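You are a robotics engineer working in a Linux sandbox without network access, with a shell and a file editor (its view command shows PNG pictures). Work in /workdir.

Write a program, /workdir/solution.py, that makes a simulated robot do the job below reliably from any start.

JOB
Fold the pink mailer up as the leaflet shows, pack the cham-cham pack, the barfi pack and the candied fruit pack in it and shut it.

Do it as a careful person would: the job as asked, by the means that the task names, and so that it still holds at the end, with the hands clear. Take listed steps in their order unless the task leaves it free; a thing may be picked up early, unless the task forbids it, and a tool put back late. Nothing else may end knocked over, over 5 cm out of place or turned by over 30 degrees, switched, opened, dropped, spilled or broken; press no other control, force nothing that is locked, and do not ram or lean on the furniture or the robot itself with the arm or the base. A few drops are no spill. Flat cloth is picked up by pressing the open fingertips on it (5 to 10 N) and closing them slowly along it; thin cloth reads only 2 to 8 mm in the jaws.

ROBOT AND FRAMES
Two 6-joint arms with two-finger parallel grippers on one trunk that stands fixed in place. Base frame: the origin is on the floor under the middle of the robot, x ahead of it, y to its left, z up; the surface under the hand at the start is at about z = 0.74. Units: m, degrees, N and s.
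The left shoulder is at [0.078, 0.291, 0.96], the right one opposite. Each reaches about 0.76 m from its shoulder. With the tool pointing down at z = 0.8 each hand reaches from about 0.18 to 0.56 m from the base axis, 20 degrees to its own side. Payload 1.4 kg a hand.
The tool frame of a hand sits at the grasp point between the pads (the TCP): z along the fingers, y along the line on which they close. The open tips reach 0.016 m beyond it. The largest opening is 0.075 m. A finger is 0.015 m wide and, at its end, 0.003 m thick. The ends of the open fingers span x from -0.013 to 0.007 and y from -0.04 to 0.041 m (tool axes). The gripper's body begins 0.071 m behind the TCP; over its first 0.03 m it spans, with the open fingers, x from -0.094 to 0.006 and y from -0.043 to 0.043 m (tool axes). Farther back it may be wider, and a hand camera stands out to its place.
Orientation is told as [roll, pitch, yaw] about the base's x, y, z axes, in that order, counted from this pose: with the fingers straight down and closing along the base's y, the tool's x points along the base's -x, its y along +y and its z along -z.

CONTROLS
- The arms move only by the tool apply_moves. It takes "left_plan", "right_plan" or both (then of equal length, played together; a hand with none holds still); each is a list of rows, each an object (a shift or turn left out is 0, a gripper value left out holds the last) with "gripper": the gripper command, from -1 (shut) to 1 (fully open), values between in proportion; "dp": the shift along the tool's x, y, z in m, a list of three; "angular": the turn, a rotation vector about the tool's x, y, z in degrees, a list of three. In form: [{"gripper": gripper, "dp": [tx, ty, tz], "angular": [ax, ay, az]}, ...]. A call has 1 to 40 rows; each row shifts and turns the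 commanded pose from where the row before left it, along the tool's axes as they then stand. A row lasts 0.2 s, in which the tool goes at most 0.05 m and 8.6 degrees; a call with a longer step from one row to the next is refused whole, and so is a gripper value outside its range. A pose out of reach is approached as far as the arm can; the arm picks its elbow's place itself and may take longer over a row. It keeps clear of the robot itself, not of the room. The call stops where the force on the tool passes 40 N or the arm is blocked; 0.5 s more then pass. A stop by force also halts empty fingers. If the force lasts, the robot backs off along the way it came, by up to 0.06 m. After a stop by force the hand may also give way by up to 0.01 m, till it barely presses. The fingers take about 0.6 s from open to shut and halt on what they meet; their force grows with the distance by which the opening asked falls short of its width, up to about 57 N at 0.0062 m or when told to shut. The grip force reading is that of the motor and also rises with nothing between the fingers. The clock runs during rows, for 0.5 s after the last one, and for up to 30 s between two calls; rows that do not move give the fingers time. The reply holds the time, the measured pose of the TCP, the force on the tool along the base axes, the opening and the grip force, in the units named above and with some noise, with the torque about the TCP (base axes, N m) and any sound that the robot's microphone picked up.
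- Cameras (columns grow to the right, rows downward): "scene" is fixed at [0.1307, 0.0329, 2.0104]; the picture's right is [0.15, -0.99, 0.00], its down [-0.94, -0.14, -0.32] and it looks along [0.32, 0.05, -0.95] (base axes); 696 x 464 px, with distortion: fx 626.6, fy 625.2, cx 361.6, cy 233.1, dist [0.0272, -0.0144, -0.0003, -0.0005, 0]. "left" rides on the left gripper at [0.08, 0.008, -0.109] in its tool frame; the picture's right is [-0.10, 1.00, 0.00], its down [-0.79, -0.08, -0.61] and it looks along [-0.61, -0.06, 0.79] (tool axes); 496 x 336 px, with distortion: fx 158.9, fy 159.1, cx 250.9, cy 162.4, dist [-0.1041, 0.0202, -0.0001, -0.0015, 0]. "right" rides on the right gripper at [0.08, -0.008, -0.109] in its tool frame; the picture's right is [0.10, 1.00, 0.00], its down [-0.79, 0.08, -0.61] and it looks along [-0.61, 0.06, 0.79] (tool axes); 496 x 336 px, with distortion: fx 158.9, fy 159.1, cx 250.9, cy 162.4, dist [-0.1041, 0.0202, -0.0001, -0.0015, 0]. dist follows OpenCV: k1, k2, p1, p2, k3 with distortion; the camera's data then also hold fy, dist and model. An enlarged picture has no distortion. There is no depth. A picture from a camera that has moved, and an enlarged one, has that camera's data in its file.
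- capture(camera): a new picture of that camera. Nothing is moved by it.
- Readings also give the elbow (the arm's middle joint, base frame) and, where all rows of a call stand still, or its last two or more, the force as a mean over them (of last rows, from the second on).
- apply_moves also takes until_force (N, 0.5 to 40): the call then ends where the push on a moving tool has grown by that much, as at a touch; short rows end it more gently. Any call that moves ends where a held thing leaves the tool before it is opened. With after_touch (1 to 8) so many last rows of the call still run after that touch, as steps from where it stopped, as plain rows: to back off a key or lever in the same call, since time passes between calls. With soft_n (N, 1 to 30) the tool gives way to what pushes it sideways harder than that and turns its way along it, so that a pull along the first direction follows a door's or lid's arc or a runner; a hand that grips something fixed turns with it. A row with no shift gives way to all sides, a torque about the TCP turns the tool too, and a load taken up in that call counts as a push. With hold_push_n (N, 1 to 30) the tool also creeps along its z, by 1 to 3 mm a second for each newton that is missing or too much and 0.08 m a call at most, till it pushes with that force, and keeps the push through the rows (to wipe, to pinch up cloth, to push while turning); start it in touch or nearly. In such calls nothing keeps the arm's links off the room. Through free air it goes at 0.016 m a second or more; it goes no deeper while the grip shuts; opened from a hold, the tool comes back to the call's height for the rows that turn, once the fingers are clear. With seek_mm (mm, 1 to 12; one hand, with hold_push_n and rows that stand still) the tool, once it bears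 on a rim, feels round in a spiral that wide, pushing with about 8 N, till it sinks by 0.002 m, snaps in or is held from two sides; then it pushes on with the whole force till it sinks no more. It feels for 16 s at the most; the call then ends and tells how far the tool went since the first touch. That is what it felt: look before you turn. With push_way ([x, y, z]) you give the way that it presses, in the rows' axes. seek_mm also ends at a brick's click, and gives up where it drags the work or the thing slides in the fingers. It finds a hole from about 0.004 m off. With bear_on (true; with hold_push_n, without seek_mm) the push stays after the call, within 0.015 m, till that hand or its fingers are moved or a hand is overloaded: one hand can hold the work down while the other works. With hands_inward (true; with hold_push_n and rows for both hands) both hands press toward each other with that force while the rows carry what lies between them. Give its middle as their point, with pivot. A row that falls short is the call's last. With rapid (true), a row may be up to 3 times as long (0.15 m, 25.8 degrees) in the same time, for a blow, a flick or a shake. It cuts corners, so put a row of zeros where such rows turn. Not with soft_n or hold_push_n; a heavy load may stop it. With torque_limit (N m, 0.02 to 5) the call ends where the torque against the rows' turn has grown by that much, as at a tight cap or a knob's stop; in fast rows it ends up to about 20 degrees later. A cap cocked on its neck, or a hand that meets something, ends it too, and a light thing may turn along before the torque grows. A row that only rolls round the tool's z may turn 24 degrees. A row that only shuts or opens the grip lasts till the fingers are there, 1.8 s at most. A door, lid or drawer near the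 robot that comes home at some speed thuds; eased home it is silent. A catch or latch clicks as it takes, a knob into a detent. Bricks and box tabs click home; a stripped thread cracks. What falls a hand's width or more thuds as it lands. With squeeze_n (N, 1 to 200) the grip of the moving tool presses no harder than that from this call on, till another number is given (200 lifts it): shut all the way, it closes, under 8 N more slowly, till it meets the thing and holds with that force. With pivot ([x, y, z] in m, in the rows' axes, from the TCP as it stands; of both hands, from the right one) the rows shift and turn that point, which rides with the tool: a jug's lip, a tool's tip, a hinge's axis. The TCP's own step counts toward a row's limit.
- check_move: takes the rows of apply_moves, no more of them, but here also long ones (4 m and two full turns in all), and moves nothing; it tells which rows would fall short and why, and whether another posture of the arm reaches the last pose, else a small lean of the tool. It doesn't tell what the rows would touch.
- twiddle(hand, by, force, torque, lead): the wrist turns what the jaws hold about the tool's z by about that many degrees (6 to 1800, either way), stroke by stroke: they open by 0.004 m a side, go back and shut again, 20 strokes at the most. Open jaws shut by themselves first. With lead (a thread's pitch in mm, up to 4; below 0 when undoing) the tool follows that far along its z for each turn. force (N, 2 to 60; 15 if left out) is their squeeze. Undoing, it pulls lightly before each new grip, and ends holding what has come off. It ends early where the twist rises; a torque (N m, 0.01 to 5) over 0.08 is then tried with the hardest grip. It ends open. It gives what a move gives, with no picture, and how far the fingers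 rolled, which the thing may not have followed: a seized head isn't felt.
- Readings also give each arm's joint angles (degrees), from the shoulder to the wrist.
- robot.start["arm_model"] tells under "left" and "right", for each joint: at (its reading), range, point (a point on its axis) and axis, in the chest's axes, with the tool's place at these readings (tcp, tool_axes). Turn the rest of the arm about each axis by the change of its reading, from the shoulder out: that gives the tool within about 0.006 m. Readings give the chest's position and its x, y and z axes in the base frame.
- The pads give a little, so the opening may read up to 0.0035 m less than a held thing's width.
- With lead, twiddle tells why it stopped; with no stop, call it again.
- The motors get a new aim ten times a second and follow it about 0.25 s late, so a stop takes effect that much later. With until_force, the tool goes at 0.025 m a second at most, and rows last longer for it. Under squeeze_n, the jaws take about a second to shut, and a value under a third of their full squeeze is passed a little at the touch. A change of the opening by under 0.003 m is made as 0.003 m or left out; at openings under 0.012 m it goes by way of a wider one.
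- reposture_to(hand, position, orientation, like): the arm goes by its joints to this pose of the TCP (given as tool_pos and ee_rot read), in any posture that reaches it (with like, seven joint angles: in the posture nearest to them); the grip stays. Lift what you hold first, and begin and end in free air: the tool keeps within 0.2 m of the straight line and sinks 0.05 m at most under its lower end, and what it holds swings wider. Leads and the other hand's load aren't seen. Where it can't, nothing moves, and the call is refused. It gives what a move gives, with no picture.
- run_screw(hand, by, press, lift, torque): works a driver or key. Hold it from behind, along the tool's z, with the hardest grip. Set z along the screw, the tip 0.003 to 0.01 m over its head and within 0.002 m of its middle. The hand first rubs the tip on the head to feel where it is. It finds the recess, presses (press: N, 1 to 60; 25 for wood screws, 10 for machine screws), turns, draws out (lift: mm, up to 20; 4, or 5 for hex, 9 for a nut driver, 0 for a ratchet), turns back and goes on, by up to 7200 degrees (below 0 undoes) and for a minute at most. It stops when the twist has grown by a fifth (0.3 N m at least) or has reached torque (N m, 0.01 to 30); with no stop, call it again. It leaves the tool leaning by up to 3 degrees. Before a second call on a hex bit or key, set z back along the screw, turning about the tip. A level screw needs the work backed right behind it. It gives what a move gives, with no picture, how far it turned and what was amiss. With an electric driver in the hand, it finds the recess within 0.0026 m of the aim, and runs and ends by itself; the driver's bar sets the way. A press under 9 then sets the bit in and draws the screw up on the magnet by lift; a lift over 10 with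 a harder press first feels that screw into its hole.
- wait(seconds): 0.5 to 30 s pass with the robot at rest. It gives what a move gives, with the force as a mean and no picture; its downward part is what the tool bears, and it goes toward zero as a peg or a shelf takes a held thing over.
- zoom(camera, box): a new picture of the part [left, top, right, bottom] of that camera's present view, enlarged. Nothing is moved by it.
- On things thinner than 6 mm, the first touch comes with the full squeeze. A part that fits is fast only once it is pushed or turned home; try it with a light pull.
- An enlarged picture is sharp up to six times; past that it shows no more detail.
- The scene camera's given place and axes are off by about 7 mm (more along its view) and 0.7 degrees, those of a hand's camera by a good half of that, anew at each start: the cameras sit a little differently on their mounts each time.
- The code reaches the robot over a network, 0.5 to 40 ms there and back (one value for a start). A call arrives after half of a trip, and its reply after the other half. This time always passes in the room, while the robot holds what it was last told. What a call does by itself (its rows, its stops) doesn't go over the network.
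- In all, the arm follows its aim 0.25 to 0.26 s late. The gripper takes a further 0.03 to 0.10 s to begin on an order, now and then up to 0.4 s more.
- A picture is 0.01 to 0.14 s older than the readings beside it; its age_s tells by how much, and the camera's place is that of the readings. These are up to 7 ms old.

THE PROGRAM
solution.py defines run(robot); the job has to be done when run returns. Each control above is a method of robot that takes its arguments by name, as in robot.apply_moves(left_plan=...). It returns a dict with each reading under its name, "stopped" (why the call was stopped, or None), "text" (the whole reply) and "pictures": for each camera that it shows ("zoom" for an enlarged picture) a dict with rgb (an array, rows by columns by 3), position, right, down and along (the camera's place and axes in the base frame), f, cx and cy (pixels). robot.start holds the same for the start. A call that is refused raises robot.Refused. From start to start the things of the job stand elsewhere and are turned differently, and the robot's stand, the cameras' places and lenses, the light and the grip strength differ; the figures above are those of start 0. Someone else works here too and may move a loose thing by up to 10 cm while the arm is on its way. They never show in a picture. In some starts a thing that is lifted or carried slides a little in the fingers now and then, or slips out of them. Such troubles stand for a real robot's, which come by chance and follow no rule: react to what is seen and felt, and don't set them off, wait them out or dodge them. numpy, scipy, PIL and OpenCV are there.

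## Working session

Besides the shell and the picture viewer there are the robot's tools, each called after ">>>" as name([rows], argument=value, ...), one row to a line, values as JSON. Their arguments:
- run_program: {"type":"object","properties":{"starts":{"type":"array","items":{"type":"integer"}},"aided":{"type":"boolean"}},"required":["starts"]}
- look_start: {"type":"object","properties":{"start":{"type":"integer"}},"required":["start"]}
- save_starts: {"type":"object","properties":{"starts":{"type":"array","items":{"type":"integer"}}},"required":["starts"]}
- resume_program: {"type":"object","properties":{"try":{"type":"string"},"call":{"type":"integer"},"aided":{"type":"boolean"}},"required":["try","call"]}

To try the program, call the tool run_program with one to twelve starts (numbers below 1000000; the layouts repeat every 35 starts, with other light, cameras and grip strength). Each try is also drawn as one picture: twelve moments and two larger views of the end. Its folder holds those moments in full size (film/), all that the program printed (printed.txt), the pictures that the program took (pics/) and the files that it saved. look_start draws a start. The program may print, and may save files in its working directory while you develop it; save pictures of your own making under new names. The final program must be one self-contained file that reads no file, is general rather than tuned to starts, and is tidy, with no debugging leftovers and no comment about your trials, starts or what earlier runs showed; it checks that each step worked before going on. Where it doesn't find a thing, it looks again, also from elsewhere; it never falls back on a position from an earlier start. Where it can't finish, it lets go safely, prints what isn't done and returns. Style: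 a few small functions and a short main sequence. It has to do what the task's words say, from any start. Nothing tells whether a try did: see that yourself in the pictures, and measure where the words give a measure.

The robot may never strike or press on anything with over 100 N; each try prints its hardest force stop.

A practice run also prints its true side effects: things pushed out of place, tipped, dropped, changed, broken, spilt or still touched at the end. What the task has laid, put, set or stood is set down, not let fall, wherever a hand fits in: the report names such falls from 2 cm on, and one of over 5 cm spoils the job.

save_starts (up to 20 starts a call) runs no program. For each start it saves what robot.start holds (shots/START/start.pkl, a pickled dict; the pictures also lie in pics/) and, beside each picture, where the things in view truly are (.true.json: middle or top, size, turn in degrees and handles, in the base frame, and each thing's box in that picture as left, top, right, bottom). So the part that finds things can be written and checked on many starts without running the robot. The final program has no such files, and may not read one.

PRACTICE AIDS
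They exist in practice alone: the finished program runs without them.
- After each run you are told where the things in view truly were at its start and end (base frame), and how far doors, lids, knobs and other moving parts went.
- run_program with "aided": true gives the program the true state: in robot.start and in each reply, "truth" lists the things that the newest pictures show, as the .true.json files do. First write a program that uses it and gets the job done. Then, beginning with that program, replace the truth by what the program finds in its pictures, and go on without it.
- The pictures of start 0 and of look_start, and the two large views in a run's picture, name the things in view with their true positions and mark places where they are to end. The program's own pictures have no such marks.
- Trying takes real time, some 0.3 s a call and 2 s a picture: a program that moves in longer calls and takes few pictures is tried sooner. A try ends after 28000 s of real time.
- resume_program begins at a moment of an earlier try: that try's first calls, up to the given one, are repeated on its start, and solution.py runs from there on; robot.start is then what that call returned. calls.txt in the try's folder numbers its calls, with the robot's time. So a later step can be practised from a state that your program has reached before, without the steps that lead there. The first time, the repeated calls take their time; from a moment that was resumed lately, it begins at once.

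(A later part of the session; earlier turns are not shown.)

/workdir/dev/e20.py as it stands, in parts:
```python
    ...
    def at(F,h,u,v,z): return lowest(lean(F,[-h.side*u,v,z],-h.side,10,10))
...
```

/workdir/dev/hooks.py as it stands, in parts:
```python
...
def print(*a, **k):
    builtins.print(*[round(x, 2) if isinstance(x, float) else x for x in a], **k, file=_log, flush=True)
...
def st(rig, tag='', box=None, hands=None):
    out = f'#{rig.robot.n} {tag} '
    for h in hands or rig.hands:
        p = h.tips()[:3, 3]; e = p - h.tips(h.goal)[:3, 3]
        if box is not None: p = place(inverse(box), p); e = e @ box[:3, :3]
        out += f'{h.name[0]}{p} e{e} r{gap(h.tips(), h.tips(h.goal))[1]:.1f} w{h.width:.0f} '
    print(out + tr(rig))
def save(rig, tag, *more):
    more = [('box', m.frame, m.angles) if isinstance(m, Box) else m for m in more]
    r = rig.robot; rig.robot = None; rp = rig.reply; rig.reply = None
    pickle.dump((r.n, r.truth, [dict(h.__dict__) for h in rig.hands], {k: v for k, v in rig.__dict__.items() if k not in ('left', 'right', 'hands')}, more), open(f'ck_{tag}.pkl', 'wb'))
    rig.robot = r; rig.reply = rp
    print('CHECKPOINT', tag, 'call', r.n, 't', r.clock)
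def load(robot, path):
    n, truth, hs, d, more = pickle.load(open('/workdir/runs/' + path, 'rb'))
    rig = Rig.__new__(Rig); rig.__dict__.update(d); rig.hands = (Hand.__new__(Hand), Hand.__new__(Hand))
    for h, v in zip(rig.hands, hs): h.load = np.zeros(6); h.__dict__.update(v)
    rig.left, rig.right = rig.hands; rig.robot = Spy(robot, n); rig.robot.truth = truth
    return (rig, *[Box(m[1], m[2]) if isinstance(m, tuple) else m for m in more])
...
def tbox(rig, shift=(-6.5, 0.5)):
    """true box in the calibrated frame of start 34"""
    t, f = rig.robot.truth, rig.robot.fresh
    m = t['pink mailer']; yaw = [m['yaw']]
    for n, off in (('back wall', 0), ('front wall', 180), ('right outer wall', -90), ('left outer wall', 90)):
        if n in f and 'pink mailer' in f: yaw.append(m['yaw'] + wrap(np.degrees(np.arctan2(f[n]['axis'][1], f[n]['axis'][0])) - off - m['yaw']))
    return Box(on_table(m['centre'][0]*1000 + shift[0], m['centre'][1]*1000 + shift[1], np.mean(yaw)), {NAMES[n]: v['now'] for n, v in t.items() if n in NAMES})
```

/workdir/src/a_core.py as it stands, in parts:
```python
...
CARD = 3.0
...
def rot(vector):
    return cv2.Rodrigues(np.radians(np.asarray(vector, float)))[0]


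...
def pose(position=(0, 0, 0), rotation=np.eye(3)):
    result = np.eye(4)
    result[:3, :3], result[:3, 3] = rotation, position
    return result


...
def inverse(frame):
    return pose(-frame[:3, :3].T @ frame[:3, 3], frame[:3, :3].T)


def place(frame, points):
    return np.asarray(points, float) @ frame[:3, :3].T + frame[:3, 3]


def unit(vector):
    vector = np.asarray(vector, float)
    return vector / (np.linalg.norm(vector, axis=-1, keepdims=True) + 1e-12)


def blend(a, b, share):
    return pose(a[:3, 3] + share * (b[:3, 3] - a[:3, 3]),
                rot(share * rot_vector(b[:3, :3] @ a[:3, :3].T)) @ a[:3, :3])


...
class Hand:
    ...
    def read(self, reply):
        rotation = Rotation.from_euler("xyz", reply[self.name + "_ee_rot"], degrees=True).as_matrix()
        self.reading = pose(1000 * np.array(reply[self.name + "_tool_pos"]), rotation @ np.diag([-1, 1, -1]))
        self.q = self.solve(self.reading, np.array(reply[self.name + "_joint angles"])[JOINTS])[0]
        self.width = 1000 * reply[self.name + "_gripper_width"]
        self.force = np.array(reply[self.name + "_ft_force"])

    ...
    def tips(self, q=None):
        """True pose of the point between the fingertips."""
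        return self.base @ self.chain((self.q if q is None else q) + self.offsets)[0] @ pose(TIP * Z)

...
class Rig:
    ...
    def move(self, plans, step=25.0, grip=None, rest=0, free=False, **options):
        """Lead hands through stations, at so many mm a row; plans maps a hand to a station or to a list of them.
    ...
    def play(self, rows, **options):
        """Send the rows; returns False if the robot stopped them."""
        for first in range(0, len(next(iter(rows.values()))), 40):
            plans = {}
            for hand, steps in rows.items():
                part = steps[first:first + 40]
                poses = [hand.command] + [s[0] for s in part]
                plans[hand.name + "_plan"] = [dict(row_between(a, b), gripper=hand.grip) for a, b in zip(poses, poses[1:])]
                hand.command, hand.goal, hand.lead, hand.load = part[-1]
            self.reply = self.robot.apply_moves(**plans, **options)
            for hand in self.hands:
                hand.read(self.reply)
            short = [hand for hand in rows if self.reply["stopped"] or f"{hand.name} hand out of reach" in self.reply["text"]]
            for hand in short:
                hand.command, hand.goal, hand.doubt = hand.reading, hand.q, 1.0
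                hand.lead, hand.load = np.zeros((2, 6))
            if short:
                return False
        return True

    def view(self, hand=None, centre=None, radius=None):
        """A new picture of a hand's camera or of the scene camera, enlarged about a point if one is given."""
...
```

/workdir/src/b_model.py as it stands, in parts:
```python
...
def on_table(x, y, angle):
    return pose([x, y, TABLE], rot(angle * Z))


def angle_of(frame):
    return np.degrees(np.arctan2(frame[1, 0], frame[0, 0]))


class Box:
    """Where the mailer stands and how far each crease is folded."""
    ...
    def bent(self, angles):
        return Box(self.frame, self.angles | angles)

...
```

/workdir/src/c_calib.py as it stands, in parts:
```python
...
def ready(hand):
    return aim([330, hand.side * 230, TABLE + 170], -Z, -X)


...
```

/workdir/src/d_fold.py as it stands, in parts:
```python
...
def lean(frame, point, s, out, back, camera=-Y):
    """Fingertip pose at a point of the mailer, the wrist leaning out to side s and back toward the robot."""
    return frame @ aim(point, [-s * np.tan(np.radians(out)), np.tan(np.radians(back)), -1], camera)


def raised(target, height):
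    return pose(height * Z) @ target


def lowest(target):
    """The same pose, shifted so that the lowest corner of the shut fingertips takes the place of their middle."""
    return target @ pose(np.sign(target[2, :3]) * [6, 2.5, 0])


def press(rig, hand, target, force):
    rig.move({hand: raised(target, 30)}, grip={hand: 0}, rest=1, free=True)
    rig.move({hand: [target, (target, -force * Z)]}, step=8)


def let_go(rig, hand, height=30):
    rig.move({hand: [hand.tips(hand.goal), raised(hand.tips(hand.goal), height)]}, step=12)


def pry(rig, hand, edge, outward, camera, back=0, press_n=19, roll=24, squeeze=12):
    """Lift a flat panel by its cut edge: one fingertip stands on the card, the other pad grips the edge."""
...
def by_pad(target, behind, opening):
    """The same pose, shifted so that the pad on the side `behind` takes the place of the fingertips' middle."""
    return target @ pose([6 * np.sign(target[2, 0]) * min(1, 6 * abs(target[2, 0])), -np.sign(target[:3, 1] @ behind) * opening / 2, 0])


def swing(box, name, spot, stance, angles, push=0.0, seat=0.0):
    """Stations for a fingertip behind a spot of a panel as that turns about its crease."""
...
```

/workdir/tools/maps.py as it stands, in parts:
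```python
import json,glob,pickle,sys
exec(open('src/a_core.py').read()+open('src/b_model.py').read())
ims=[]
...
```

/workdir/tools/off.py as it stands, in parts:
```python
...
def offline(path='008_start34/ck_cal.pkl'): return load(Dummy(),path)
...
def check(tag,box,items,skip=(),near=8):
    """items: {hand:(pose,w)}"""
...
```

```bash
cd /workdir && cat src/b_model.py src/c_calib.py src/d_fold.py dev/hooks.py tools/build.sh tools/last.sh tools/off.py
```

```text
# ---------------------------------------------------------------- the mailer

def panels():
    """Name -> (parent, a point of the crease, its axis, outline) in the flat blank, parents first."""
    def both(half):
        return half + [(-u, v) for u, v in half[::-1]]

    ear = [(85, 55), (130, 55), (133.5, 59), (133.5, 92.3), (109, 106.7), (85, 107.4)]
    result = {
        "floor": (None, (0, 0), X, both([(88.3, -51.5), (88.3, 51.5)])),
        "front": ("floor", (0, -51.5), -X, both([(4, -99.6), (8.8, -103.5), (10.5, -109.3), (86, -109.3), (86, -51.5)])),
        "back": ("floor", (0, 51.5), X, both([(86, 51.5), (86, 110)])),
        "lid": ("back", (0, 109.5), X, both([(78, 110), (78, 209.5)])),
        "flap": ("lid", (0, 209), X, both([(73, 209.5), (73, 242), (70.3, 252), (63, 259.6), (53, 262.3)])),
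    }
    for s in (1, -1):
        def side(outline):
            return [(s * u, v) for u, v in outline[::s]]

        result.update({
            ("front ear", s): ("front", (s * 85, 0), -s * Y, side([(u, -v) for u, v in ear[::-1]])),
            ("back ear", s): ("back", (s * 85, 0), -s * Y, side(ear)),
            ("wing", s): ("lid", (s * 76.7, 0), -s * Y, side(
                [(78, 112.7), (93, 118), (106.5, 130), (126.5, 155.7), (126.5, 186.3), (78, 203.3)])),
            ("outer", s): ("floor", (s * 88.3, 0), -s * Y, side([(88.3, -53), (147, -53), (147, 53), (88.3, 53)])),
            ("top", s): (("outer", s), (s * 146.4, 0), -s * Y, side([(147, -49.2), (153.2, -49), (153.2, 49), (147, 49.2)])),
            ("inner", s): (("top", s), (s * 153.2, 0), -s * Y, side([(153.2, -49), (210.6, -46.3), (210.6, 46.3), (153.2, 49)])),
        })
    return {name: (parent, np.array([*point, CARD / 2]), axis, np.array(outline, float))
            for name, (parent, point, axis, outline) in result.items()}


PANELS = panels()


def inside(outline, points):
    """Which of the points lie in the polygon."""
    (ax, ay), (bx, by) = outline.T, np.roll(outline, -1, 0).T
    x, y = points[..., 0, None], points[..., 1, None]
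    crossing = ((ay > y) != (by > y)) & (x < ax + (y - ay) * (bx - ax) / (by - ay + 1e-9))
    return crossing.sum(-1) % 2 == 1


def on_blank(points):
    return np.any([inside(outline, points) for *_, outline in PANELS.values()], 0)


def rim(outline, spacing):
    """Points along a polygon's sides, clear of the corners, with their outward normals."""
    points, normals = [], []
    for a, b in zip(outline, np.roll(outline, -1, 0)):
        length = np.linalg.norm(b - a)
        if length > 6:
            along = (b - a) / length
            for t in np.linspace(2.5, length - 2.5, int(length / spacing) + 1):
                points.append([*(a + t * along), 0])
                normals.append([along[1], -along[0], 0])
    return np.array(points), np.array(normals)


def blank_rim():
    points, normals = (np.vstack(part) for part in zip(*(rim(p[3], 5) for p in PANELS.values())))
    free = ~on_blank(points + 4 * normals) & ~on_blank(points + 1.5 * normals)
    return points[free] + CARD * Z, normals[free]


BLANK_RIM = blank_rim()


def on_table(x, y, angle):
    return pose([x, y, TABLE], rot(angle * Z))


def angle_of(frame):
    return np.degrees(np.arctan2(frame[1, 0], frame[0, 0]))


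class Box:
    """Where the mailer stands and how far each crease is folded."""

    def __init__(self, frame, angles=None):
        self.frame, self.angles = frame, dict.fromkeys(PANELS, 0.0) | (angles or {})

    def bent(self, angles):
        return Box(self.frame, self.angles | angles)

    def panel(self, name):
        """Pose that takes a panel from its place in the flat blank to where it is now."""
        parent, point, axis, _ = PANELS[name]
        return self.frame if parent is None else self.panel(parent) @ turn_about(point, axis * self.angles[name])

    def at(self, point, name="floor"):
        return place(self.panel(name), point)

    def way(self, vector, name="floor"):
        return self.panel(name)[:3, :3] @ np.asarray(vector, float)


# ---------------------------------------------------------------- finding the flat blank, calibration

def table_grid(cell, x=(100, 900), y=(-650, 650), height=CARD):
    xs, ys = np.meshgrid(np.arange(*x, cell), np.arange(*y, cell))
    return np.dstack([xs, ys, np.full(xs.shape, TABLE + height)])


def search_blank(views):
    """Coarse pose of the flat blank and the share of it that is seen pink."""
    grid = table_grid(5)
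    pink, wood = np.zeros((2, *grid.shape[:2]), bool)
    for view in views:
        colours = np.nan_to_num(view.sample(view.project(grid)))
        pink |= (pinkness(colours) > 0.06) & (colours.mean(-1) > 55) & (colours[..., 0] > colours[..., 1] + 8)
        wood |= (colours[..., 0] - colours[..., 2] > 15) & (pinkness(colours) < 0.02)
    evidence = np.where(pink, 1, np.where(wood, -1, -0.1)).astype(np.float32)
    local = table_grid(5, (-300, 301), (-300, 301))[..., :2]
    flat = on_blank(local).astype(np.float32)
    area = flat.sum()
    flat = flat * 1.5 - 0.5 * cv2.dilate(flat, np.ones((7, 7)))
    best = (-np.inf, None)
    for angle in range(0, 360, 3):
        template = cv2.warpAffine(flat, cv2.getRotationMatrix2D((60, 60), -angle, 1), flat.shape)
        score = cv2.filter2D(evidence, -1, template, borderType=cv2.BORDER_CONSTANT)
        cell = np.unravel_index(score.argmax(), score.shape)
        best = max(best, (score[cell] / area, on_table(*grid[cell][:2], angle)), key=lambda b: b[0])
    return best[1], best[0]


def across(view, points, normals, frame=None):
    """Pixels of edge points and the outward unit normals of the edges in the picture."""
    pixels = view.project(points, frame)
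    along = unit(view.project(points + np.cross(Z, normals), frame) - pixels)
    return pixels, np.stack([-along[:, 1], along[:, 0]], 1)


def pink_edges(view, pixels, normals, reach):
    """Where pink ends along each normal, and whether it does."""
    steps = np.arange(-reach - 3, reach + 3.1, 0.5)
    colours = np.nan_to_num(view.sample(pixels[:, None] + steps[:, None] * normals[:, None]))
    level, pink = magenta(colours), pinkness(colours)
    valid = (pink[:, :-12] > 0.06) & (pink[:, 12:] < 0.04) & (colours[:, 12:].mean(-1) > 50)
    drop = (level[:, 4:-8] - level[:, 8:-4]) * np.exp(-0.3 * (steps[6:-6] / reach) ** 2)
    rows, peak = np.arange(len(pixels)), np.clip((drop * valid).argmax(1), 1, drop.shape[1] - 2)
    a, b, c = (drop[rows, peak + k] for k in (-1, 0, 1))
    shift = steps[6:-6][peak] + np.clip(0.25 * (a - c) / np.minimum(a + c - 2 * b, -1e-6), -0.5, 0.5)
    return pixels + shift[:, None] * normals, valid[rows, peak] & (b > 5)


def locate_camera(view, blank, reaches=(22, 16, 12, 8, 5, 3, 3)):
    """Pose of a camera that makes the flat blank's outline fit its picture, or None."""
    points, normals = place(blank, BLANK_RIM[0]), BLANK_RIM[1] @ blank[:3, :3].T
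    six = np.zeros(6)
    for reach in reaches:
        pixels, ways = across(view, points, normals, view.frame @ nudge(six))
        found, good = pink_edges(view, pixels, ways, reach)
        if good.sum() < 70:
            return None

        def misfit(six):
            offsets = view.project(points[good], view.frame @ nudge(six)) - found[good]
            return np.r_[(offsets * ways[good]).sum(1), six[:3] / 50, six[3:] / 10]

        fit = least_squares(misfit, six, loss="cauchy", f_scale=reach / 6, x_scale=[5, 5, 5, 1, 1, 1])
        six = fit.x
    return view.frame @ nudge(six) if np.median(np.abs(fit.fun)) < 0.5 else None


def fit_arms(rig, sightings, blank):
    """Joint offsets, bases and camera mounts that explain where the hand cameras saw the blank."""
    given = [(hand.offsets, hand.base, hand.mount) for hand in rig.hands]
    spread = np.r_[[30, 30, 5], np.tile([1, 1, 1, 2, 3, 4, 3, 3, 2, .3, .3, .01, 4, 4, 4, .4, .4, .4], 2)]

    def adopt(values):
        for hand, (offsets, base, mount), own in zip(rig.hands, given, values[3:].reshape(2, 18)):
            hand.offsets, hand.mount = offsets + own[:6], mount @ nudge(own[12:])
            hand.base = pose(own[6:9]) @ turn_about(hand.points[0], own[9:12]) @ base
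        return blank @ pose([*values[:2], 0], rot(values[2] * Z))

    def misfit(values):
        moved, errors = adopt(values), [values / spread]
        for hand, q, seen in sightings:
            error = inverse(hand.tips(q)) @ moved @ seen @ inverse(hand.mount)
            errors += [error[:3, 3] / 0.7, rot_vector(error) / 0.2]
        return np.concatenate(errors)

    fit = least_squares(misfit, np.zeros(len(spread)), loss="soft_l1", f_scale=1.5, x_scale=spread, ftol=1e-4)
    return adopt(fit.x), np.median(np.abs(fit.fun[len(spread):]))


def viewpoints(hand, blank):
    """Varied poses from which a hand's camera sees the blank, all on the hand's own side."""
    centre, result = place(blank, [0, 50, 0]), []
    for forward, sideways, height, roll, pitch, yaw in [
            (20, 130, 150, 10, 0, 0), (-40, 120, 110, 40, -10, 50), (40, 130, 100, 35, -25, -40),
            (-50, 160, 170, 5, 10, -70), (-60, 100, 120, 15, -30, -15), (10, 135, 90, 0, -15, 75),
            (60, 170, 140, 45, 5, 10), (0, 130, 100, 20, 12, 35)]:
        s = hand.side
        position = [np.clip(centre[0] + forward, 300, 500), np.clip(centre[1], -80, 80) + s * sideways, TABLE + height]
        target = pose(position, rot(-s * roll * X) @ rot(pitch * Y) @ rot(-s * yaw * Z) @ aim(Z, -Z, -X)[:3, :3])
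        while hand.joints_for(target, hand.goal)[1] > 1 or hand.joints_for(target, hand.goal)[0][2] < 25:
            target = blend(target, ready(hand), 0.15)
        result.append(target)
    return result


def ready(hand):
    return aim([330, hand.side * 230, TABLE + 170], -Z, -X)


def aside(hand):
    return aim([250, hand.side * 420, TABLE + 230], -Z, -X)


def calibrate(rig):
    """Find the flat blank and use it to calibrate both arms and all cameras; returns its pose."""
    rig.move({hand: aside(hand) for hand in rig.hands}, step=40, free=True)
    for _ in range(3):
        blank, score = search_blank([rig.view()])
        before = locate_camera(rig.view(None, place(blank, [0, 60, 0]), 270), blank)
        sightings = []
        for left, right in zip(*(viewpoints(hand, blank) for hand in rig.hands)):
            rig.move({rig.left: left, rig.right: right}, step=35, rest=1, free=True)
            for hand in rig.hands:
                seen = locate_camera(rig.view(hand), blank)
                if seen is not None:
                    sightings.append((hand, hand.q, inverse(blank) @ seen))
        rig.move({hand: aside(hand) for hand in rig.hands}, step=40, free=True)
        after = locate_camera(rig.view(None, place(blank, [0, 60, 0]), 270), blank)
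        moved, misfit = fit_arms(rig, sightings, blank)
        print("calib", score, len(sightings), misfit, gap(before, after))
        rig.scene = moved @ inverse(blank) @ after
        return moved


# ---------------------------------------------------------------- folding

def lean(frame, point, s, out, back, camera=-Y):
    """Fingertip pose at a point of the mailer, the wrist leaning out to side s and back toward the robot."""
    return frame @ aim(point, [-s * np.tan(np.radians(out)), np.tan(np.radians(back)), -1], camera)


def raised(target, height):
    return pose(height * Z) @ target


def lowest(target):
    """The same pose, shifted so that the lowest corner of the shut fingertips takes the place of their middle."""
    return target @ pose(np.sign(target[2, :3]) * [6, 2.5, 0])


def press(rig, hand, target, force):
    rig.move({hand: raised(target, 30)}, grip={hand: 0}, rest=1, free=True)
    rig.move({hand: [target, (target, -force * Z)]}, step=8)


def let_go(rig, hand, height=30):
    rig.move({hand: [hand.tips(hand.goal), raised(hand.tips(hand.goal), height)]}, step=12)


def pry(rig, hand, edge, outward, camera, back=0, press_n=19, roll=24, squeeze=12):
    """Lift a flat panel by its cut edge: one fingertip stands on the card, the other pad grips the edge."""
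    axis = np.cross(outward, Z)
    along = axis * np.sign(axis @ camera)
    foot = edge - 67 * outward + CARD * Z
    stance = turn_about(foot, -3.5 * axis) @ aim(foot + 37.5 * outward, -Z - np.tan(np.radians(back)) * along, camera)
    stance = raised(stance, 6 * np.sin(np.radians(abs(back))))

    def standing(target, toe):
        force = -press_n * Z
        torque = np.cross(foot - target[:3, 3], force) + np.cross(target[:3, 3] - foot, -toe * Z)
        return target, np.r_[force - toe * Z, torque / 1000]

    rig.move({hand: raised(stance, 25)}, grip={hand: 75}, rest=1, free=True)
    rig.move({hand: [stance, standing(stance, 4)]}, step=8)
    stance = pose(-4 * outward) @ stance
    rig.move({hand: standing(stance, 4)}, grip={hand: 0}, rest=4, squeeze_n=squeeze)
    rolled = [pose(-a * a / 200 * outward) @ turn_about(foot, a * axis) @ stance
              @ pose(rotation=rot(-back * a / roll * Y)) for a in np.linspace(3, roll, 7)]
    rig.move({hand: [standing(target, -3) for target in rolled]}, step=5); st(rig, 'rolled', None, [hand])
    rig.move({hand: [rolled[-1], raised(rolled[-1], 4)]}, grip={hand: 75}, squeeze_n=200)
    rig.move({hand: raised(turn_about(foot, -roll * axis) @ rolled[-1], 60)}); st(rig, 'off', None, [hand])


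def by_pad(target, behind, opening):
    """The same pose, shifted so that the pad on the side `behind` takes the place of the fingertips' middle."""
    return target @ pose([6 * np.sign(target[2, 0]) * min(1, 6 * abs(target[2, 0])), -np.sign(target[:3, 1] @ behind) * opening / 2, 0])


def swing(box, name, spot, stance, angles, push=0.0, seat=0.0):
    """Stations for a fingertip behind a spot of a panel as that turns about its crease."""
    _, crease, axis, _ = PANELS[name]
    path = []
    for angle in angles:
        bent = box.bent({name: angle})
        point = place(inverse(box.frame), bent.at([*spot, 0], name))
        force = push * Z - seat * np.clip((60 - angle) / 30, 0, 1) * np.cross(Z, axis)
        path.append((stance(np.maximum(point, [-999, -999, 1.5]), angle), bent.way(force, name)))
    return path


# ---- dev hooks
import pickle, json, time, os, builtins, traceback
np.set_printoptions(precision=1, suppress=True, linewidth=200)
_log = open('log.txt', 'w') if 'NOLOG' not in globals() else None
def print(*a, **k):
    builtins.print(*[round(x, 2) if isinstance(x, float) else x for x in a], **k, file=_log, flush=True)
SHORT = {'front wall': 'F', 'back wall': 'B', 'lid': 'L', 'tuck flap': 'T'}
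for _s in ('left', 'right'):
    for _n, _k in (('front ear', 'fe'), ('back ear', 'be'), ('lid wing', 'w'), ('outer wall', 'o'), ('wall top', 't'), ('inner wall', 'i')):
        SHORT[f'{_s} {_n}'] = _s[0] + _k
class Spy:
    """counts calls, keeps truth"""
    def __init__(s, robot, n=0):
        s._r = robot; s.start = robot.start; s.Refused = robot.Refused; s.n = n; s.truth = {}; s.fresh = {}; s.clock = 0; s.note(robot.start)
    def note(s, r):
        s.fresh = {t['name'].replace('pink mailer ', ''): t for t in r.get('truth') or []}; s.truth.update(s.fresh)
        s.clock = r.get('clock', s.clock)
        if r.get('stopped'): print('  STOP', s.n, r['stopped'][:160])
        for line in r.get('text', '').split('\n'):
            if any(w in line.lower() for w in ('sound', 'click', 'thud', 'short', 'heard')): print('  TEXT', s.n, line[:200])
    def __getattr__(s, name):
        if name.startswith('_'): raise AttributeError(name)
        def f(**k):
            s.n += 1
            r = getattr(s._r, name)(**k); s.note(r); return r
        return f
def tr(rig):
    f = rig.robot.fresh; m = f.get('pink mailer')
    return (f"[{m['centre'][0]*1000:.0f} {m['centre'][1]*1000:.0f} {m['centre'][2]*1000:.0f} y{m['yaw']:.0f} t{m['tilt']}] " if m else '') + ' '.join(f"{SHORT[n]}{t['now']:.0f}" for n, t in sorted(f.items()) if n in SHORT and abs(t['now']) > 0.6)
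def st(rig, tag='', box=None, hands=None):
    out = f'#{rig.robot.n} {tag} '
    for h in hands or rig.hands:
        p = h.tips()[:3, 3]; e = p - h.tips(h.goal)[:3, 3]
        if box is not None: p = place(inverse(box), p); e = e @ box[:3, :3]
        out += f'{h.name[0]}{p} e{e} r{gap(h.tips(), h.tips(h.goal))[1]:.1f} w{h.width:.0f} '
    print(out + tr(rig))
def save(rig, tag, *more):
    more = [('box', m.frame, m.angles) if isinstance(m, Box) else m for m in more]
    r = rig.robot; rig.robot = None; rp = rig.reply; rig.reply = None
    pickle.dump((r.n, r.truth, [dict(h.__dict__) for h in rig.hands], {k: v for k, v in rig.__dict__.items() if k not in ('left', 'right', 'hands')}, more), open(f'ck_{tag}.pkl', 'wb'))
    rig.robot = r; rig.reply = rp
    print('CHECKPOINT', tag, 'call', r.n, 't', r.clock)
def load(robot, path):
    n, truth, hs, d, more = pickle.load(open('/workdir/runs/' + path, 'rb'))
    rig = Rig.__new__(Rig); rig.__dict__.update(d); rig.hands = (Hand.__new__(Hand), Hand.__new__(Hand))
    for h, v in zip(rig.hands, hs): h.load = np.zeros(6); h.__dict__.update(v)
    rig.left, rig.right = rig.hands; rig.robot = Spy(robot, n); rig.robot.truth = truth
    return (rig, *[Box(m[1], m[2]) if isinstance(m, tuple) else m for m in more])
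def run(robot):
    t0 = time.time()
    try: exp(robot)
    except Exception: print(traceback.format_exc())
    print('real', time.time() - t0, 'cpu', time.process_time())
def tilt(deg, az):
    return -Z*np.cos(np.radians(deg)) + heading(az)*np.sin(np.radians(deg))
def lower(p, fingers, cam, w):
    T = aim(p, fingers, cam)
    return T @ pose(np.sign(T[2, 1]) * w / 2 * Y)
def true_frame(rig, B0=None):
    m = rig.robot.truth['pink mailer']
    return on_table(m['centre'][0]*1000, m['centre'][1]*1000, m['yaw'])
def refit(rig, B):
    seen = locate_camera(rig.view(None, place(B, [0, 60, 0]), 270), B)
    M = rig.scene @ inverse(seen) @ B
    ray = unit(M[:3, 3] - rig.scene[:3, 3])
    p = M[:3, 3] + ray * (TABLE - M[2, 3]) / ray[2]
    return on_table(p[0], p[1], angle_of(M))
NAMES = {'front wall': 'front', 'back wall': 'back', 'lid': 'lid', 'tuck flap': 'flap'}
for _s, _k in (('left', -1), ('right', 1)):
    for _n, _m in (('front ear', 'front ear'), ('back ear', 'back ear'), ('lid wing', 'wing'), ('outer wall', 'outer'), ('wall top', 'top'), ('inner wall', 'inner')):
        NAMES[f'{_s} {_n}'] = (_m, _k)
def tbox(rig, shift=(-6.5, 0.5)):
    """true box in the calibrated frame of start 34"""
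    t, f = rig.robot.truth, rig.robot.fresh
    m = t['pink mailer']; yaw = [m['yaw']]
    for n, off in (('back wall', 0), ('front wall', 180), ('right outer wall', -90), ('left outer wall', 90)):
        if n in f and 'pink mailer' in f: yaw.append(m['yaw'] + wrap(np.degrees(np.arctan2(f[n]['axis'][1], f[n]['axis'][0])) - off - m['yaw']))
    return Box(on_table(m['centre'][0]*1000 + shift[0], m['centre'][1]*1000 + shift[1], np.mean(yaw)), {NAMES[n]: v['now'] for n, v in t.items() if n in NAMES})
#!/bin/bash
# build.sh <exp file>: dev build
cd /workdir; cat src/*.py dev/hooks.py $1 > solution.py; python3 -m py_compile solution.py
#!/bin/bash
# last.sh [cols width first]: log of the last run and a montage of its pictures
cd /workdir; R=$(ls -d runs/* | tail -1); echo $R; cat $R/log.txt
[ -n "$1" ] && python3 tools/mm.py view/a.jpg $1 $2 $(ls $R/pics/*.png | grep -v '/000_' | tail -n ${3:-12})
exit 0
# offline: exec sources, load a checkpoint without robot
NOLOG=1
import glob
exec(''.join(open(f).read() for f in sorted(glob.glob('/workdir/src/*.py')))+open('/workdir/dev/hooks.py').read())
del print
class Dummy:
    start={}; Refused=Exception
def offline(path='008_start34/ck_cal.pkl'): return load(Dummy(),path)
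def _seg(a,b,n): return np.linspace(a,b,n)
def hand_points(w):
    P=[];tag=[]
    def add(p,t): p=np.reshape(p,(-1,3)); P.append(p); tag.extend([t]*len(p))
    for s in(1,-1):
        for z in np.arange(0,-69,-4.):
            rear=np.interp(-z,[0,50,61,68],[-5.5,-52,-70,-95]); th=np.interp(-z,[0,25,68],[2.5,6.5,24])
            for x in np.linspace(6.3,rear,int((6.3-rear)/8)+2):
                f=1 if x>-15 else 0.5
                add([[x,s*w/2,z],[x,s*(w/2+th*f),z]],'tip' if z>-13 else 'finger')
    g=lambda xs,ys,zs: np.stack(np.meshgrid(xs,ys,zs),-1)
    add(g(_seg(-96,6.5,9),_seg(-w/2-36,w/2+36,8),[-68,-78]),'carriage')
    add(g(_seg(-96,6.5,9),_seg(-42,42,7),[-78,-102]),'body')
    for z in range(-110,-200,-15): add([[-44+29*np.cos(a),29*np.sin(a),z] for a in np.arange(0,6.28,.6)],'motor')
    add(g(_seg(-15,80,9),[0],[-138]),'stick'); add(g([72,102],[-20,20],[-122,-150]),'camera')
    return np.vstack(P),np.array(tag)
def arm_points(h,q,w):
    P,t=hand_points(w); P=place(h.tips(q),P)
    _,pts,ax=h.chain(q+h.offsets); pts=place(h.base,pts); S=[];sph=np.array([[1,0,0],[-1,0,0],[0,1,0],[0,-1,0],[0,0,1],[0,0,-1]])
    for c,r in [(pts[4]+ax[4]*d,32) for d in(-60,-30,0,25)]+[(pts[3],38)]+[(p,32) for p in _seg(pts[3],pts[2],7)]: S.append(c+r*sph)
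    S=np.vstack(S); return np.vstack([P,S]),np.r_[t,['wrist']*len(S)]
def panel_gap(box,name,P):
    l=place(inverse(box.panel(name)),P); o=PANELS[name][3]; a,b=o,np.roll(o,-1,0); d=b-a
    t=np.clip(((l[:,None,:2]-a)*d).sum(-1)/(d*d).sum(-1),0,1); e=np.linalg.norm(l[:,None,:2]-a-t[...,None]*d,axis=-1).min(1)*~inside(o,l)
    return np.hypot(e,np.maximum(abs(l[:,2]-1.5)-1.5,0))
from scipy.spatial import cKDTree
def check(tag,box,items,skip=(),near=8):
    """items: {hand:(pose,w)}"""
    out=f'{tag}:'; A={}
    for h,(T,w) in items.items():
        h.range[2,0]=18
        q,m=h.joints_for(T,h.goal)
        if m>1: q,m=min((h.joints_for(T,s) for s in(h.zero,np.array([0,30,100,0,90,0.]))),key=lambda r:r[1])
        if m<1: h.goal=q
        P,t=A[h]=arm_points(h,q,w); out+=f' {h.name[0]}{q.round().astype(int).tolist()}'+(f' MISS{m:.0f}' if m>1 else '')
        body=t!='tip'; z=P[body,2]-TABLE; i=z.argmin()
        if t[body][i]!='finger' and z[i]<40: out+=f' table:{t[body][i]}{z[i]:.0f}'
        mid=(abs(P[:,1])<260)&(P[:,2]<1000)
        if P[mid,0].min()<190: out+=f' trunk x{P[mid,0].min():.0f}'
        for n in PANELS:
            if n in skip: continue
            d=panel_gap(box,n,P[body]); i=d.argmin()
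            if d[i]<near: out+=f' {n}:{t[body][i]}{d[i]:.0f}'
    if len(A)==2:
        (P,t),(Q,u)=A.values(); d,j=cKDTree(Q).query(P); i=d.argmin(); out+=f' hands {t[i]}/{u[j[i]]} {d[i]:.0f}'
    print(out.replace("'",''))
```

```bash
cd /workdir && cat dev/e20.py dev/e18.py dev/e19.py; cat /tmp/t.py; ls runs; ls view
```

```text
def exp(robot):
    rig,B=load(robot,'008_start34/ck_cal.pkl'); L,R=rig.hands
    G=on_table(425,0,-90)
    def at(F,h,u,v,z): return lowest(lean(F,[-h.side*u,v,z],-h.side,10,10))
    rig.move({h:at(B,h,110,118,30) for h in rig.hands},grip={L:0,R:0},step=30,rest=1,free=True)
    rig.move({h:[at(B,h,110,118,0),(at(B,h,110,118,0),-2.5*Z),(at(B,h,102,116,0),-3*Z),(at(B,h,94,113,0),-3*Z)] for h in rig.hands},step=8); st(rig,'caged',B)
    rig.move({h:[(at(G,h,94,113,0),-3*Z)] for h in rig.hands},step=12,rest=2); st(rig,'slid',G)
    rig.move({h:[at(G,h,100,116,0),at(G,h,104,116,30)] for h in rig.hands},step=20,free=True)
    b=tbox(rig); W=b.way
    rig.move({L:ready(L),R:ready(R)},free=True)
    pry(rig,R,b.at([50,-109.3,0]),W(-Y),W(X),0,press_n=22,roll=27,squeeze=14)
    b=tbox(rig); W=b.way; B=b.frame
    f=lambda p,a: by_pad(lean(B,p,1,25,np.interp(a,[30,100],[28,5]),X),W(-Y),26)
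    rig.move({R:f([52,-120,35],0)},grip={R:26},free=True)
    press(rig,L,lowest(lean(B,[-62,25,3],-1,25,8)),14)
    rig.move({R:[f([52,-118,1],0),(f([52,-105,1],0),W([0,4,-1]))]},step=8); st(rig,'before',B)
    for angles,r in (([10,20,30,40],52),([55,70,85],47),([100,115,130,145,155],45)):
        rig.move({R:swing(b,'front',(52,-51.5-r),f,angles,2.5,5)},step=8); st(rig,f'{angles[-1]}',B,[R])
    rig.robot.wait(seconds=8)
    rig.move({R:swing(b,'front',(52,-51.5-45),f,[140,120,100,80])},step=12); st(rig,'back',B)
    let_go(rig,R,40); let_go(rig,L,80); st(rig,'front done',B)
    b=tbox(rig); save(rig,'front',b)
    g=lambda F,z: lean(F,[35,-51.5,z],1,10,0,X)
    rig.move({R:g(b.frame,80),L:ready(L)},grip={R:45},free=True); rig.move({R:g(b.frame,35)},step=12); rig.move({R:g(b.frame,35)},grip={R:0},rest=3)
    G=on_table(375,0,-90)
    rig.move({R:g(G,35)},step=10,rest=1); rig.move({R:g(G,35)},grip={R:45},rest=2); rig.move({R:g(G,85)},free=True); st(rig,'carried',G)
    b=tbox(rig)
    for s,h in((1,R),(-1,L)):
        pry(rig,h,b.at([s*133.5,74,0]),b.way(s*X),b.way(-Y),10,roll=24); b=tbox(rig)
        rig.move({h:ready(h)})
    for s,h,o in((1,R,L),(-1,L,R)):
        E=('back ear',s); B=b.frame; W=b.way
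        f=lambda p,a: by_pad(lean(B,p,s,np.clip(60-a*0.5,12,36),5),W(s*X),26)
        H=lowest(lean(B,[-s*45,80,3],-s,15,5))
        rig.move({h:f([s*145,74,40],0),o:raised(H,70)},grip={o:0,h:26},step=30,free=True)
        press(rig,o,H,10)
        rig.move({h:[f([s*141,74,1.5],0),(f([s*127,74,1.5],0),W([-3*s,0,-1]))]},step=8); st(rig,'under',B,[h])
        rig.move({h:swing(b,E,(s*(85+39),74),f,[12,24,36,50,70,90,110,130,145,157],1.2,2)},step=10); st(rig,'over',B)
        rig.robot.wait(seconds=8)
        rig.move({h:swing(b,E,(s*(85+39),74),f,[140,120,100,82])},step=12)
        let_go(rig,h,40); let_go(rig,o,70); st(rig,'done',B); b=tbox(rig)
    rig.move({h:ready(h) for h in rig.hands},free=True)
    rig.view(R); rig.view(None,place(B,[0,60,0]),270)
    save(rig,'bears',b)
def exp(robot):
    rig,B=load(robot,'008_start34/ck_cal.pkl'); L,R=rig.hands
    G=on_table(340,0,-90)
    def at(F,h,u,v,z): return lowest(lean(F,[-h.side*u,v,z],-h.side,12,10))
    rig.move({h:at(B,h,118,121,30) for h in rig.hands},grip={L:0,R:0},step=30,rest=1,free=True)
    rig.move({h:[at(B,h,118,121,0),(at(B,h,118,121,0),-2*Z),(at(B,h,104,116,0),-2*Z),(at(B,h,92,113,0),-2*Z)] for h in rig.hands},step=8); st(rig,'caged',B)
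    rig.move({h:[(at(G,h,92,113,0),-2*Z)] for h in rig.hands},step=12,rest=2); st(rig,'slid',G)
    rig.move({h:[at(G,h,100,116,0),at(G,h,104,116,30),ready(h)] for h in rig.hands},step=20,free=True)
    B=refit(rig,G); print(B[:3,3],angle_of(B))
    W=lambda v: B[:3,:3]@v
    for s,h,o in((1,R,L),(-1,L,R)):
        pry(rig,h,place(B,[s*126.5,170,0]),W(s*X),W(-Y),12)
        rig.move({h:ready(h)})
    for s,h,o in((1,R,L),(-1,L,R)):
        cr=np.array([s*76.7,170,1.5])
        def f(p,out): return lowest(lean(B,[p[0],p[1],max(p[2],0.5)],s,out,10))
        H=lowest(lean(B,[-s*35,158,3],-s,18,10))
        rig.move({h:f([s*145,170,40],38),o:raised(H,70)},grip={L:0,R:0},step=30,free=True)
        press(rig,o,H,10); st(rig,'hold',B)
        rig.move({h:[f([s*138,170,10],38),(f([s*136,170,0],38),-1.5*Z),(f([s*119,170,0],38),-1.5*Z)]},step=8); st(rig,'under',B,[h])
        def at(a,r=38,T=2):
            p,d,n=arc(s,cr,a,r,2.5); return f(p,np.clip(70-a*0.6,15,38)),W(n*T)
        rig.move({h:[at(20,42,3),at(30,42,3)]+[at(a) for a in range(45,161,15)]+[at(160)]},step=10); st(rig,'over',B)
        rig.robot.wait(seconds=8)
        rig.move({h:[at(a,T=0) for a in(150,130,110,90,80)]},step=14); st(rig,'back',B,[h])
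        let_go(rig,h,40); let_go(rig,o,70); st(rig,'done',B)
    rig.move({h:ready(h) for h in rig.hands},free=True)
    rig.view(R); rig.view(None,place(B,[0,60,0]),270)
    save(rig,'wings',B)
def exp(robot):
    rig,B=load(robot,'027_start34/ck_wings.pkl'); L,R=rig.hands
    def G(F,al,lam,z=9): return lean(Box(F,{'back':al,'lid':lam-al}).panel('lid'),[76,162,z],1,0,20)
    rig.move({R:G(B,0,0,75)@pose(3*Y)},grip={R:45},free=True)
    rig.move({R:G(B,0,0)},step=12,rest=1); rig.move({R:G(B,0,0)},grip={R:0},rest=3); st(rig,'grip',B,[R])
    B=on_table(390,0,-90)
    rig.move({R:[G(B,0,0)]},step=10,rest=1); st(rig,'slid',B,[R])
    W=lambda v: B[:3,:3]@v
    H=lowest(lean(B,[-55,-30,3],-1,28,28))
    press(rig,L,H,16); st(rig,'hold',B)
    def station(al,lam,Mb,Ml):
        T=G(B,al,lam); b=Box(B,{'back':al}); n=b.way(Z,'back'); d=b.way(Y,'back'); c=b.at([0,109.5,1.5],'back')
        F=n*(Mb-Ml)/58
        tq=np.cross(c-T[:3,3],F)+Ml*W(X)
        return T,np.r_[F,(tq@W(X))*W(X)/1000]
    for al,lam,Mb,Ml in((15,20,300,200),(30,35,200,130),(45,30,150,-250),(60,30,150,-200),(80,30,150,-130),(100,30,150,-130),(120,30,150,-130),(135,30,150,-130),(150,30,150,-130)):
        rig.move({R:station(al,lam,Mb,Ml)},step=8); st(rig,f'{al} {lam}',B,[R])
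    rig.view(None,place(B,[0,60,0]),270)
    rig.robot.wait(seconds=6); st(rig,'held',B)
    rig.move({R:[G(B,al,30) for al in (135,120,105,90)]},step=8); st(rig,'back',B)
    rig.move({R:G(B,90,30)},grip={R:45},rest=2); rig.move({R:G(B,90,30,75)}); st(rig,'off',B)
    let_go(rig,L,80); rig.move({h:ready(h) for h in rig.hands},free=True); st(rig,'off',B)
    rig.view(None,place(B,[0,60,0]),270)
    save(rig,'back',B)
exec(open('/workdir/tools/off.py').read())
rig,B=offline(); L,R=rig.hands
b=Box(on_table(400,0,-90)); F=b.frame
print('front wall')
H=lean(F,[-62,25,3],-1,28,0)
for a,back in((10,36),(45,25),(90,5),(120,0),(158,0)):
    bb=b.bent({'front':a}); check(f'{a}',bb,{R:(lean(bb.frame,place(inverse(F)@bb.panel('front'),[55,-51.5-46,-3]),1,25,back,X),0),L:(H,0)})
b=b.bent({'front':92})
print('back ear')
for s,h,o in((1,R,L),(-1,L,R)):
  H=lean(F,[-s*45,80,3],-s,15,5)
  for a in(10,90,160):
    p=arc(s,np.array([s*85,76,1.5]),a,37,3)[0]; p[2]=max(p[2],1)
    check(f'{s} {a}',b.bent({('back ear',s):a}),{h:(lean(F,p,s,np.clip(70-a*0.6,15,38),0),0),o:(H,0)})
  b=b.bent({('back ear',s):96})
print('front ear')
for s,h,o in((1,R,L),(-1,L,R)):
  H=lean(F,[-s*130,10,3],-s,15,0)
  for a in(0,15,50,90,130,160):
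    bb=b.bent({('front ear',s):a,'front':90}); G=bb.panel(('front ear',s))@aim([s*121,-76,1.5],Y,-s*X)
    check(f'{s} {a}',bb,{h:(G,3),o:(H,0)},skip=[('front ear',s)])
  b=b.bent({('front ear',s):96})
print('back wall')
for al,psi in((0,0),(50,45),(28,-15),(90,45)):
    bb=b.bent({'back':al,('back ear',-1):90}); p=place(inverse(F)@bb.panel('back'),[-85,80,33]); A=lean(F,p,-1,0,psi)
    check(f'{al}',bb,{L:(A,3)},skip=[('back ear',-1)])
print('side')
for o,t,i,out,w in((0,0,0,38,0),(45,5,5,38,0),(90,8,8,15,0),(90,50,8,10,0),(90,90,0,0,50),(90,90,45,0,50),(90,90,90,0,10)):
    b2=bb.bent({('outer',1):o,('top',1):t,('inner',1):i}); p=place(inverse(F)@b2.panel(('inner',1)),[196,-8,-3]); p[2]=max(p[2],1); p[0]+=w/2
    check(f'{o} {t} {i}',b2,{R:(lean(F,p,1,out,33),w),L:(A,3)},skip=[('back ear',-1)])
003_start0
004_start34
005_start20
005_start34
005_start8
006_start19
006_start34
007_start14
008_start34
009_start34
010_start34
011_start34
012_start34
013_start34
014_start34
015_start34
016_start34
017_start34
018_start34
019_start34
020_start34
021_start34
022_start34
023_start34
024_start34
025_start34
026_start34
027_start34
028_start34
029_start34
030_start34
031_start34
a.jpg
b.jpg
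cal.pkl
f20.jpg
f34.jpg
f8.jpg
m0.jpg
m12.jpg
m24.jpg
rect.png
```

View /workdir/start0/pics/000_scene.png

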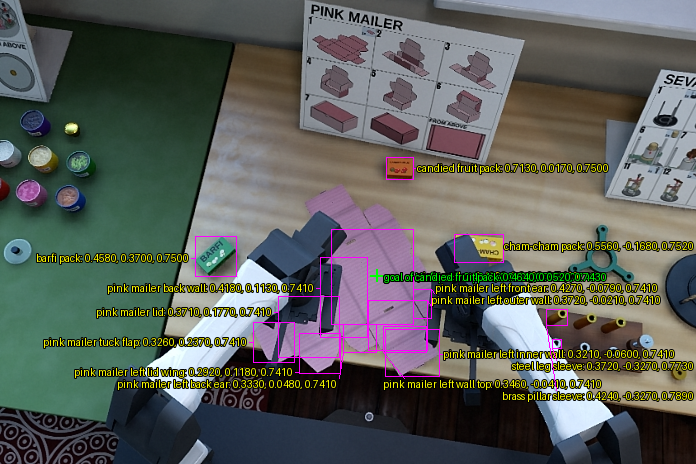

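```bash
cd /workdir && python3 - <<'E'
import re
p='src/a_core.py'; s=open(p).read()
old=s[s.index('            short = [hand for hand in rows'):s.index('        return True\n\n    def view')]
new='''            if self.reply["stopped"] or "out of reach" in self.reply["text"]:
                for hand in self.hands:
                    hand.command, hand.goal, hand.doubt = hand.reading, hand.q, 1.0
                    hand.lead, hand.load = np.zeros((2, 6))
                return False
'''
s=s.replace(old,new); open(p,'w').write(s)
p='src/d_fold.py'; s=open(p).read()
s+='''

def drag(rig, frame, goal, spots, force=5):
    """Slide the flat blank toward a goal under two fingertips."""
    def on(blank, hand):
        return lowest(lean(pose(place(blank, [*spots[hand], CARD]), rot(-90 * Z)), (0, 0, 0), -hand.side, 12, 8))

    rig.move({hand: raised(on(frame, hand), 25) for hand in spots}, grip=dict.fromkeys(spots, 0), step=35, rest=1, free=True)
    rig.move({hand: [on(frame, hand), (on(frame, hand), -force * Z)] for hand in spots}, step=10)
    steps = [blend(frame, goal, share) for share in np.linspace(0, 1, 9)]
    paths = {}
    for hand in spots:
        ways = [unit(on(b, hand)[:3, 3] - on(a, hand)[:3, 3]) for a, b in zip(steps, steps[1:])]
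        paths[hand] = [(on(blank, hand), force * (0.55 * way - Z)) for blank, way in zip(steps[1:], ways)]
    rig.move(paths, step=8, rest=1)
    rig.move({hand: [on(goal, hand), raised(on(goal, hand), 30)] for hand in spots}, step=15, free=True)
'''
open(p,'w').write(s)
E
cat > dev/e21.py <<'E'
def exp(robot):
    rig,B=load(robot,'008_start34/ck_cal.pkl'); L,R=rig.hands
    G=on_table(430,0,-90)
    b=Box(B)
    for i in range(2):
        drag(rig,b.frame,G,{L:(-120,0),R:(120,0)}); st(rig,'drag',G); b=tbox(rig); print(b.frame[:3,3],angle_of(b.frame))
    rig.move({L:ready(L),R:ready(R)},free=True); W=b.way
    pry(rig,R,b.at([45,-109.3,0]),W(-Y),W(X),0,press_n=22,roll=25,squeeze=14)
    b=tbox(rig); W=b.way; save(rig,'pry1',b)
    pry(rig,R,b.at([45,-109.3,0]),W(-Y),W(X),0,press_n=22,roll=38,squeeze=14)
    b=tbox(rig); W=b.way; B=b.frame; save(rig,'pry2',b)
    a0=b.angles['front']
    f=lambda p,a: by_pad(lean(B,p,1,25,np.interp(a,[30,100],[28,5]),X),W(-Y),26)
    p0=place(inverse(B),b.at([45,-109.3,0],'front')); z0=max(p0[2]-12,2)
    rig.move({R:f(p0+[0,-12,25],0)},grip={R:26},free=True)
    H=lowest(lean(B,[-50,15,3],-1,25,8))
    press(rig,L,H,16)
    rig.move({R:[f([45,p0[1]-10,z0],0),(f([45,p0[1]+6,z0],0),W([0,2,0]))]},step=8); st(rig,'before',B)
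    for angles,r in (([a0+5,a0+15,50],49),([55,70,85],47),([100,115,130,145,155],45)):
        rig.move({R:swing(b,'front',(45,-51.5-r),f,angles,2.5,3)},step=8); st(rig,f'{angles[-1]}',B,[R])
    rig.robot.wait(seconds=8)
    rig.move({R:swing(b,'front',(45,-51.5-45),f,[140,120,100,80])},step=12); st(rig,'back',B)
    let_go(rig,R,40); let_go(rig,L,80); st(rig,'front done',B)
    b=tbox(rig); save(rig,'front',b)
E
tools/build.sh dev/e21.py
cat > /tmp/t2.py <<'E'
exec(open('/workdir/tools/off.py').read())
rig,B=offline(); L,R=rig.hands
b=Box(on_table(430,0,-90)); B=b.frame; W=b.way
f=lambda p,a: by_pad(lean(B,p,1,25,np.interp(a,[30,100],[28,5]),X),W(-Y),26)
H=lowest(lean(B,[-50,15,3],-1,25,8))
for a in (15,50,90,120,155):
    check(a,b.bent({'front':a}),{R:(swing(b,'front',(45,-51.5-46),f,[a])[0][0],26),L:(H,0)})
E
python3 /tmp/t2.py
```

```text
15: r[50, 26, 136, -17, 95, -50] front:finger5 l[23, 50, 89, 23, 70, 25] hands carriage/camera 54
50: r[45, 23, 128, -3, 88, -52] front:finger3 l[23, 50, 89, 23, 70, 25] hands carriage/camera 61
90: r[37, 30, 110, 18, 75, -55] front:finger3 l[23, 50, 89, 23, 70, 25] hands carriage/body 58
120: r[34, 36, 101, 24, 72, -58] l[23, 50, 89, 23, 70, 25] hands carriage/body 50
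155: r[33, 41, 96, 24, 72, -59] l[23, 50, 89, 23, 70, 25] hands carriage/body 37
```

>>> resume_program(try="008_start34", call=29, aided=true)

```text
start 34: the program ran to its end; ended at 69 s after 18 calls; force stops 0; side effects: sweet box is still touched; sweet box front is still touched; picture: runs/032_start34/film.png
truly, at the start (base frame, m): pink mailer middle [0.412, -0.018, 0.741], turned -97.0 degrees; cham-cham pack middle [0.368, -0.308, 0.752], turned -166.0 degrees; pink mailer inside top [0.416, -0.018, 0.743], turned -97.0 degrees; barfi pack middle [0.47, 0.261, 0.75], turned 16.0 degrees; candied fruit pack middle [0.538, -0.327, 0.75], turned 36.0 degrees; pink mailer left front ear middle [0.347, 0.099, 0.741], turned to -0.0 degrees (shut 90.0, open 0.0); pink mailer front wall middle [0.333, -0.007, 0.741], turned to 0.0 degrees (shut 90.0, open 0.0); pink mailer left outer wall middle [0.427, 0.099, 0.741], turned to -0.0 degrees (shut 90.0, open 0.0); pink mailer left wall top middle [0.431, 0.131, 0.741], turned to -0.0 degrees (shut 90.0, open 0.0); pink mailer left inner wall middle [0.435, 0.162, 0.741], turned to -0.0 degrees (shut 90.0, open 0.0); pink mailer right front ear middle [0.321, -0.114, 0.741], turned to -0.0 degrees (shut 90.0, open 0.0); pink mailer left back ear middle [0.504, 0.079, 0.741], turned to 0.0 degrees (shut 90.0, open 0.0); pink mailer right inner wall middle [0.39, -0.197, 0.741], turned to -0.0 degrees (shut 90.0, open 0.0); pink mailer right wall top middle [0.394, -0.166, 0.741], turned to -0.0 degrees (shut 90.0, open 0.0); pink mailer right outer wall middle [0.398, -0.134, 0.741], turned to -0.0 degrees (shut 90.0, open 0.0); pink mailer back wall middle [0.492, -0.028, 0.741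], turned to -0.0 degrees (shut 90.0, open 0.0)
truly, at the end (base frame, m): pink mailer middle [0.431, -0.001, 0.741], turned -91.0 degrees; cham-cham pack middle [0.368, -0.308, 0.752], turned -166.0 degrees; pink mailer inside top [0.435, -0.001, 0.743], turned -91.0 degrees; barfi pack middle [0.47, 0.261, 0.75], turned 16.0 degrees; candied fruit pack middle [0.538, -0.327, 0.75], turned 36.0 degrees; pink mailer front wall middle [0.352, 0.001, 0.745], turned to 7.4 degrees (shut 90.0, open 0.0); pink mailer right front ear middle [0.35, -0.107, 0.745], turned to 0.0 degrees (shut 90.0, open 0.0); pink mailer right outer wall middle [0.429, -0.119, 0.742], turned to 0.0 degrees (shut 90.0, open 0.0); pink mailer right wall top middle [0.428, -0.151, 0.742], turned to 0.1 degrees (shut 90.0, open 0.0); pink mailer left front ear middle [0.355, 0.108, 0.745], turned to 0.0 degrees (shut 90.0, open 0.0); pink mailer right inner wall middle [0.427, -0.183, 0.742], turned to -0.0 degrees (shut 90.0, open 0.0); pink mailer back wall middle [0.512, -0.003, 0.742], turned to 0.0 degrees (shut 90.0, open 0.0); pink mailer right back ear middle [0.508, -0.11, 0.742], turned to 0.0 degrees (shut 90.0, open 0.0); pink mailer left outer wall middle [0.434, 0.116, 0.742], turned to 0.1 degrees (shut 90.0, open 0.0); pink mailer left wall top middle [0.435, 0.149, 0.742], turned to 0.0 degrees (shut 90.0, open 0.0); pink mailer left back ear middle [0.513, 0.104, 0.742], turned to 0.0 degrees (shut 90.0, open 0.0)
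truly, parts that move: pink mailer left front ear turns from 90 (shut) to 0 (open) degrees: -0 at the start, -0 to -0 on the way, 0 at the end; pink mailer front wall turns from 90 (shut) to 0 (open) degrees: 0 at the start, 0 to 7.4 on the way, 7.4 at the end; pink mailer left outer wall turns from 90 (shut) to 0 (open) degrees: -0 at the start, -0 to 0.1 on the way, 0.1 at the end; pink mailer left wall top turns from 90 (shut) to 0 (open) degrees: -0 at the start, -0 to -0 on the way, 0 at the end; pink mailer left inner wall turns from 90 (shut) to 0 (open) degrees: -0 at the start, -0 to -0 on the way, 0 at the end; pink mailer right front ear turns from 90 (shut) to 0 (open) degrees: -0 at the start, -0 to -0 on the way, 0 at the end; pink mailer left back ear turns from 90 (shut) to 0 (open) degrees: 0 at the start, 0 to 0 on the way, 0 at the end; pink mailer right inner wall turns from 90 (shut) to 0 (open) degrees: -0 at the start, -0 to -0 on the way, -0 at the end
```

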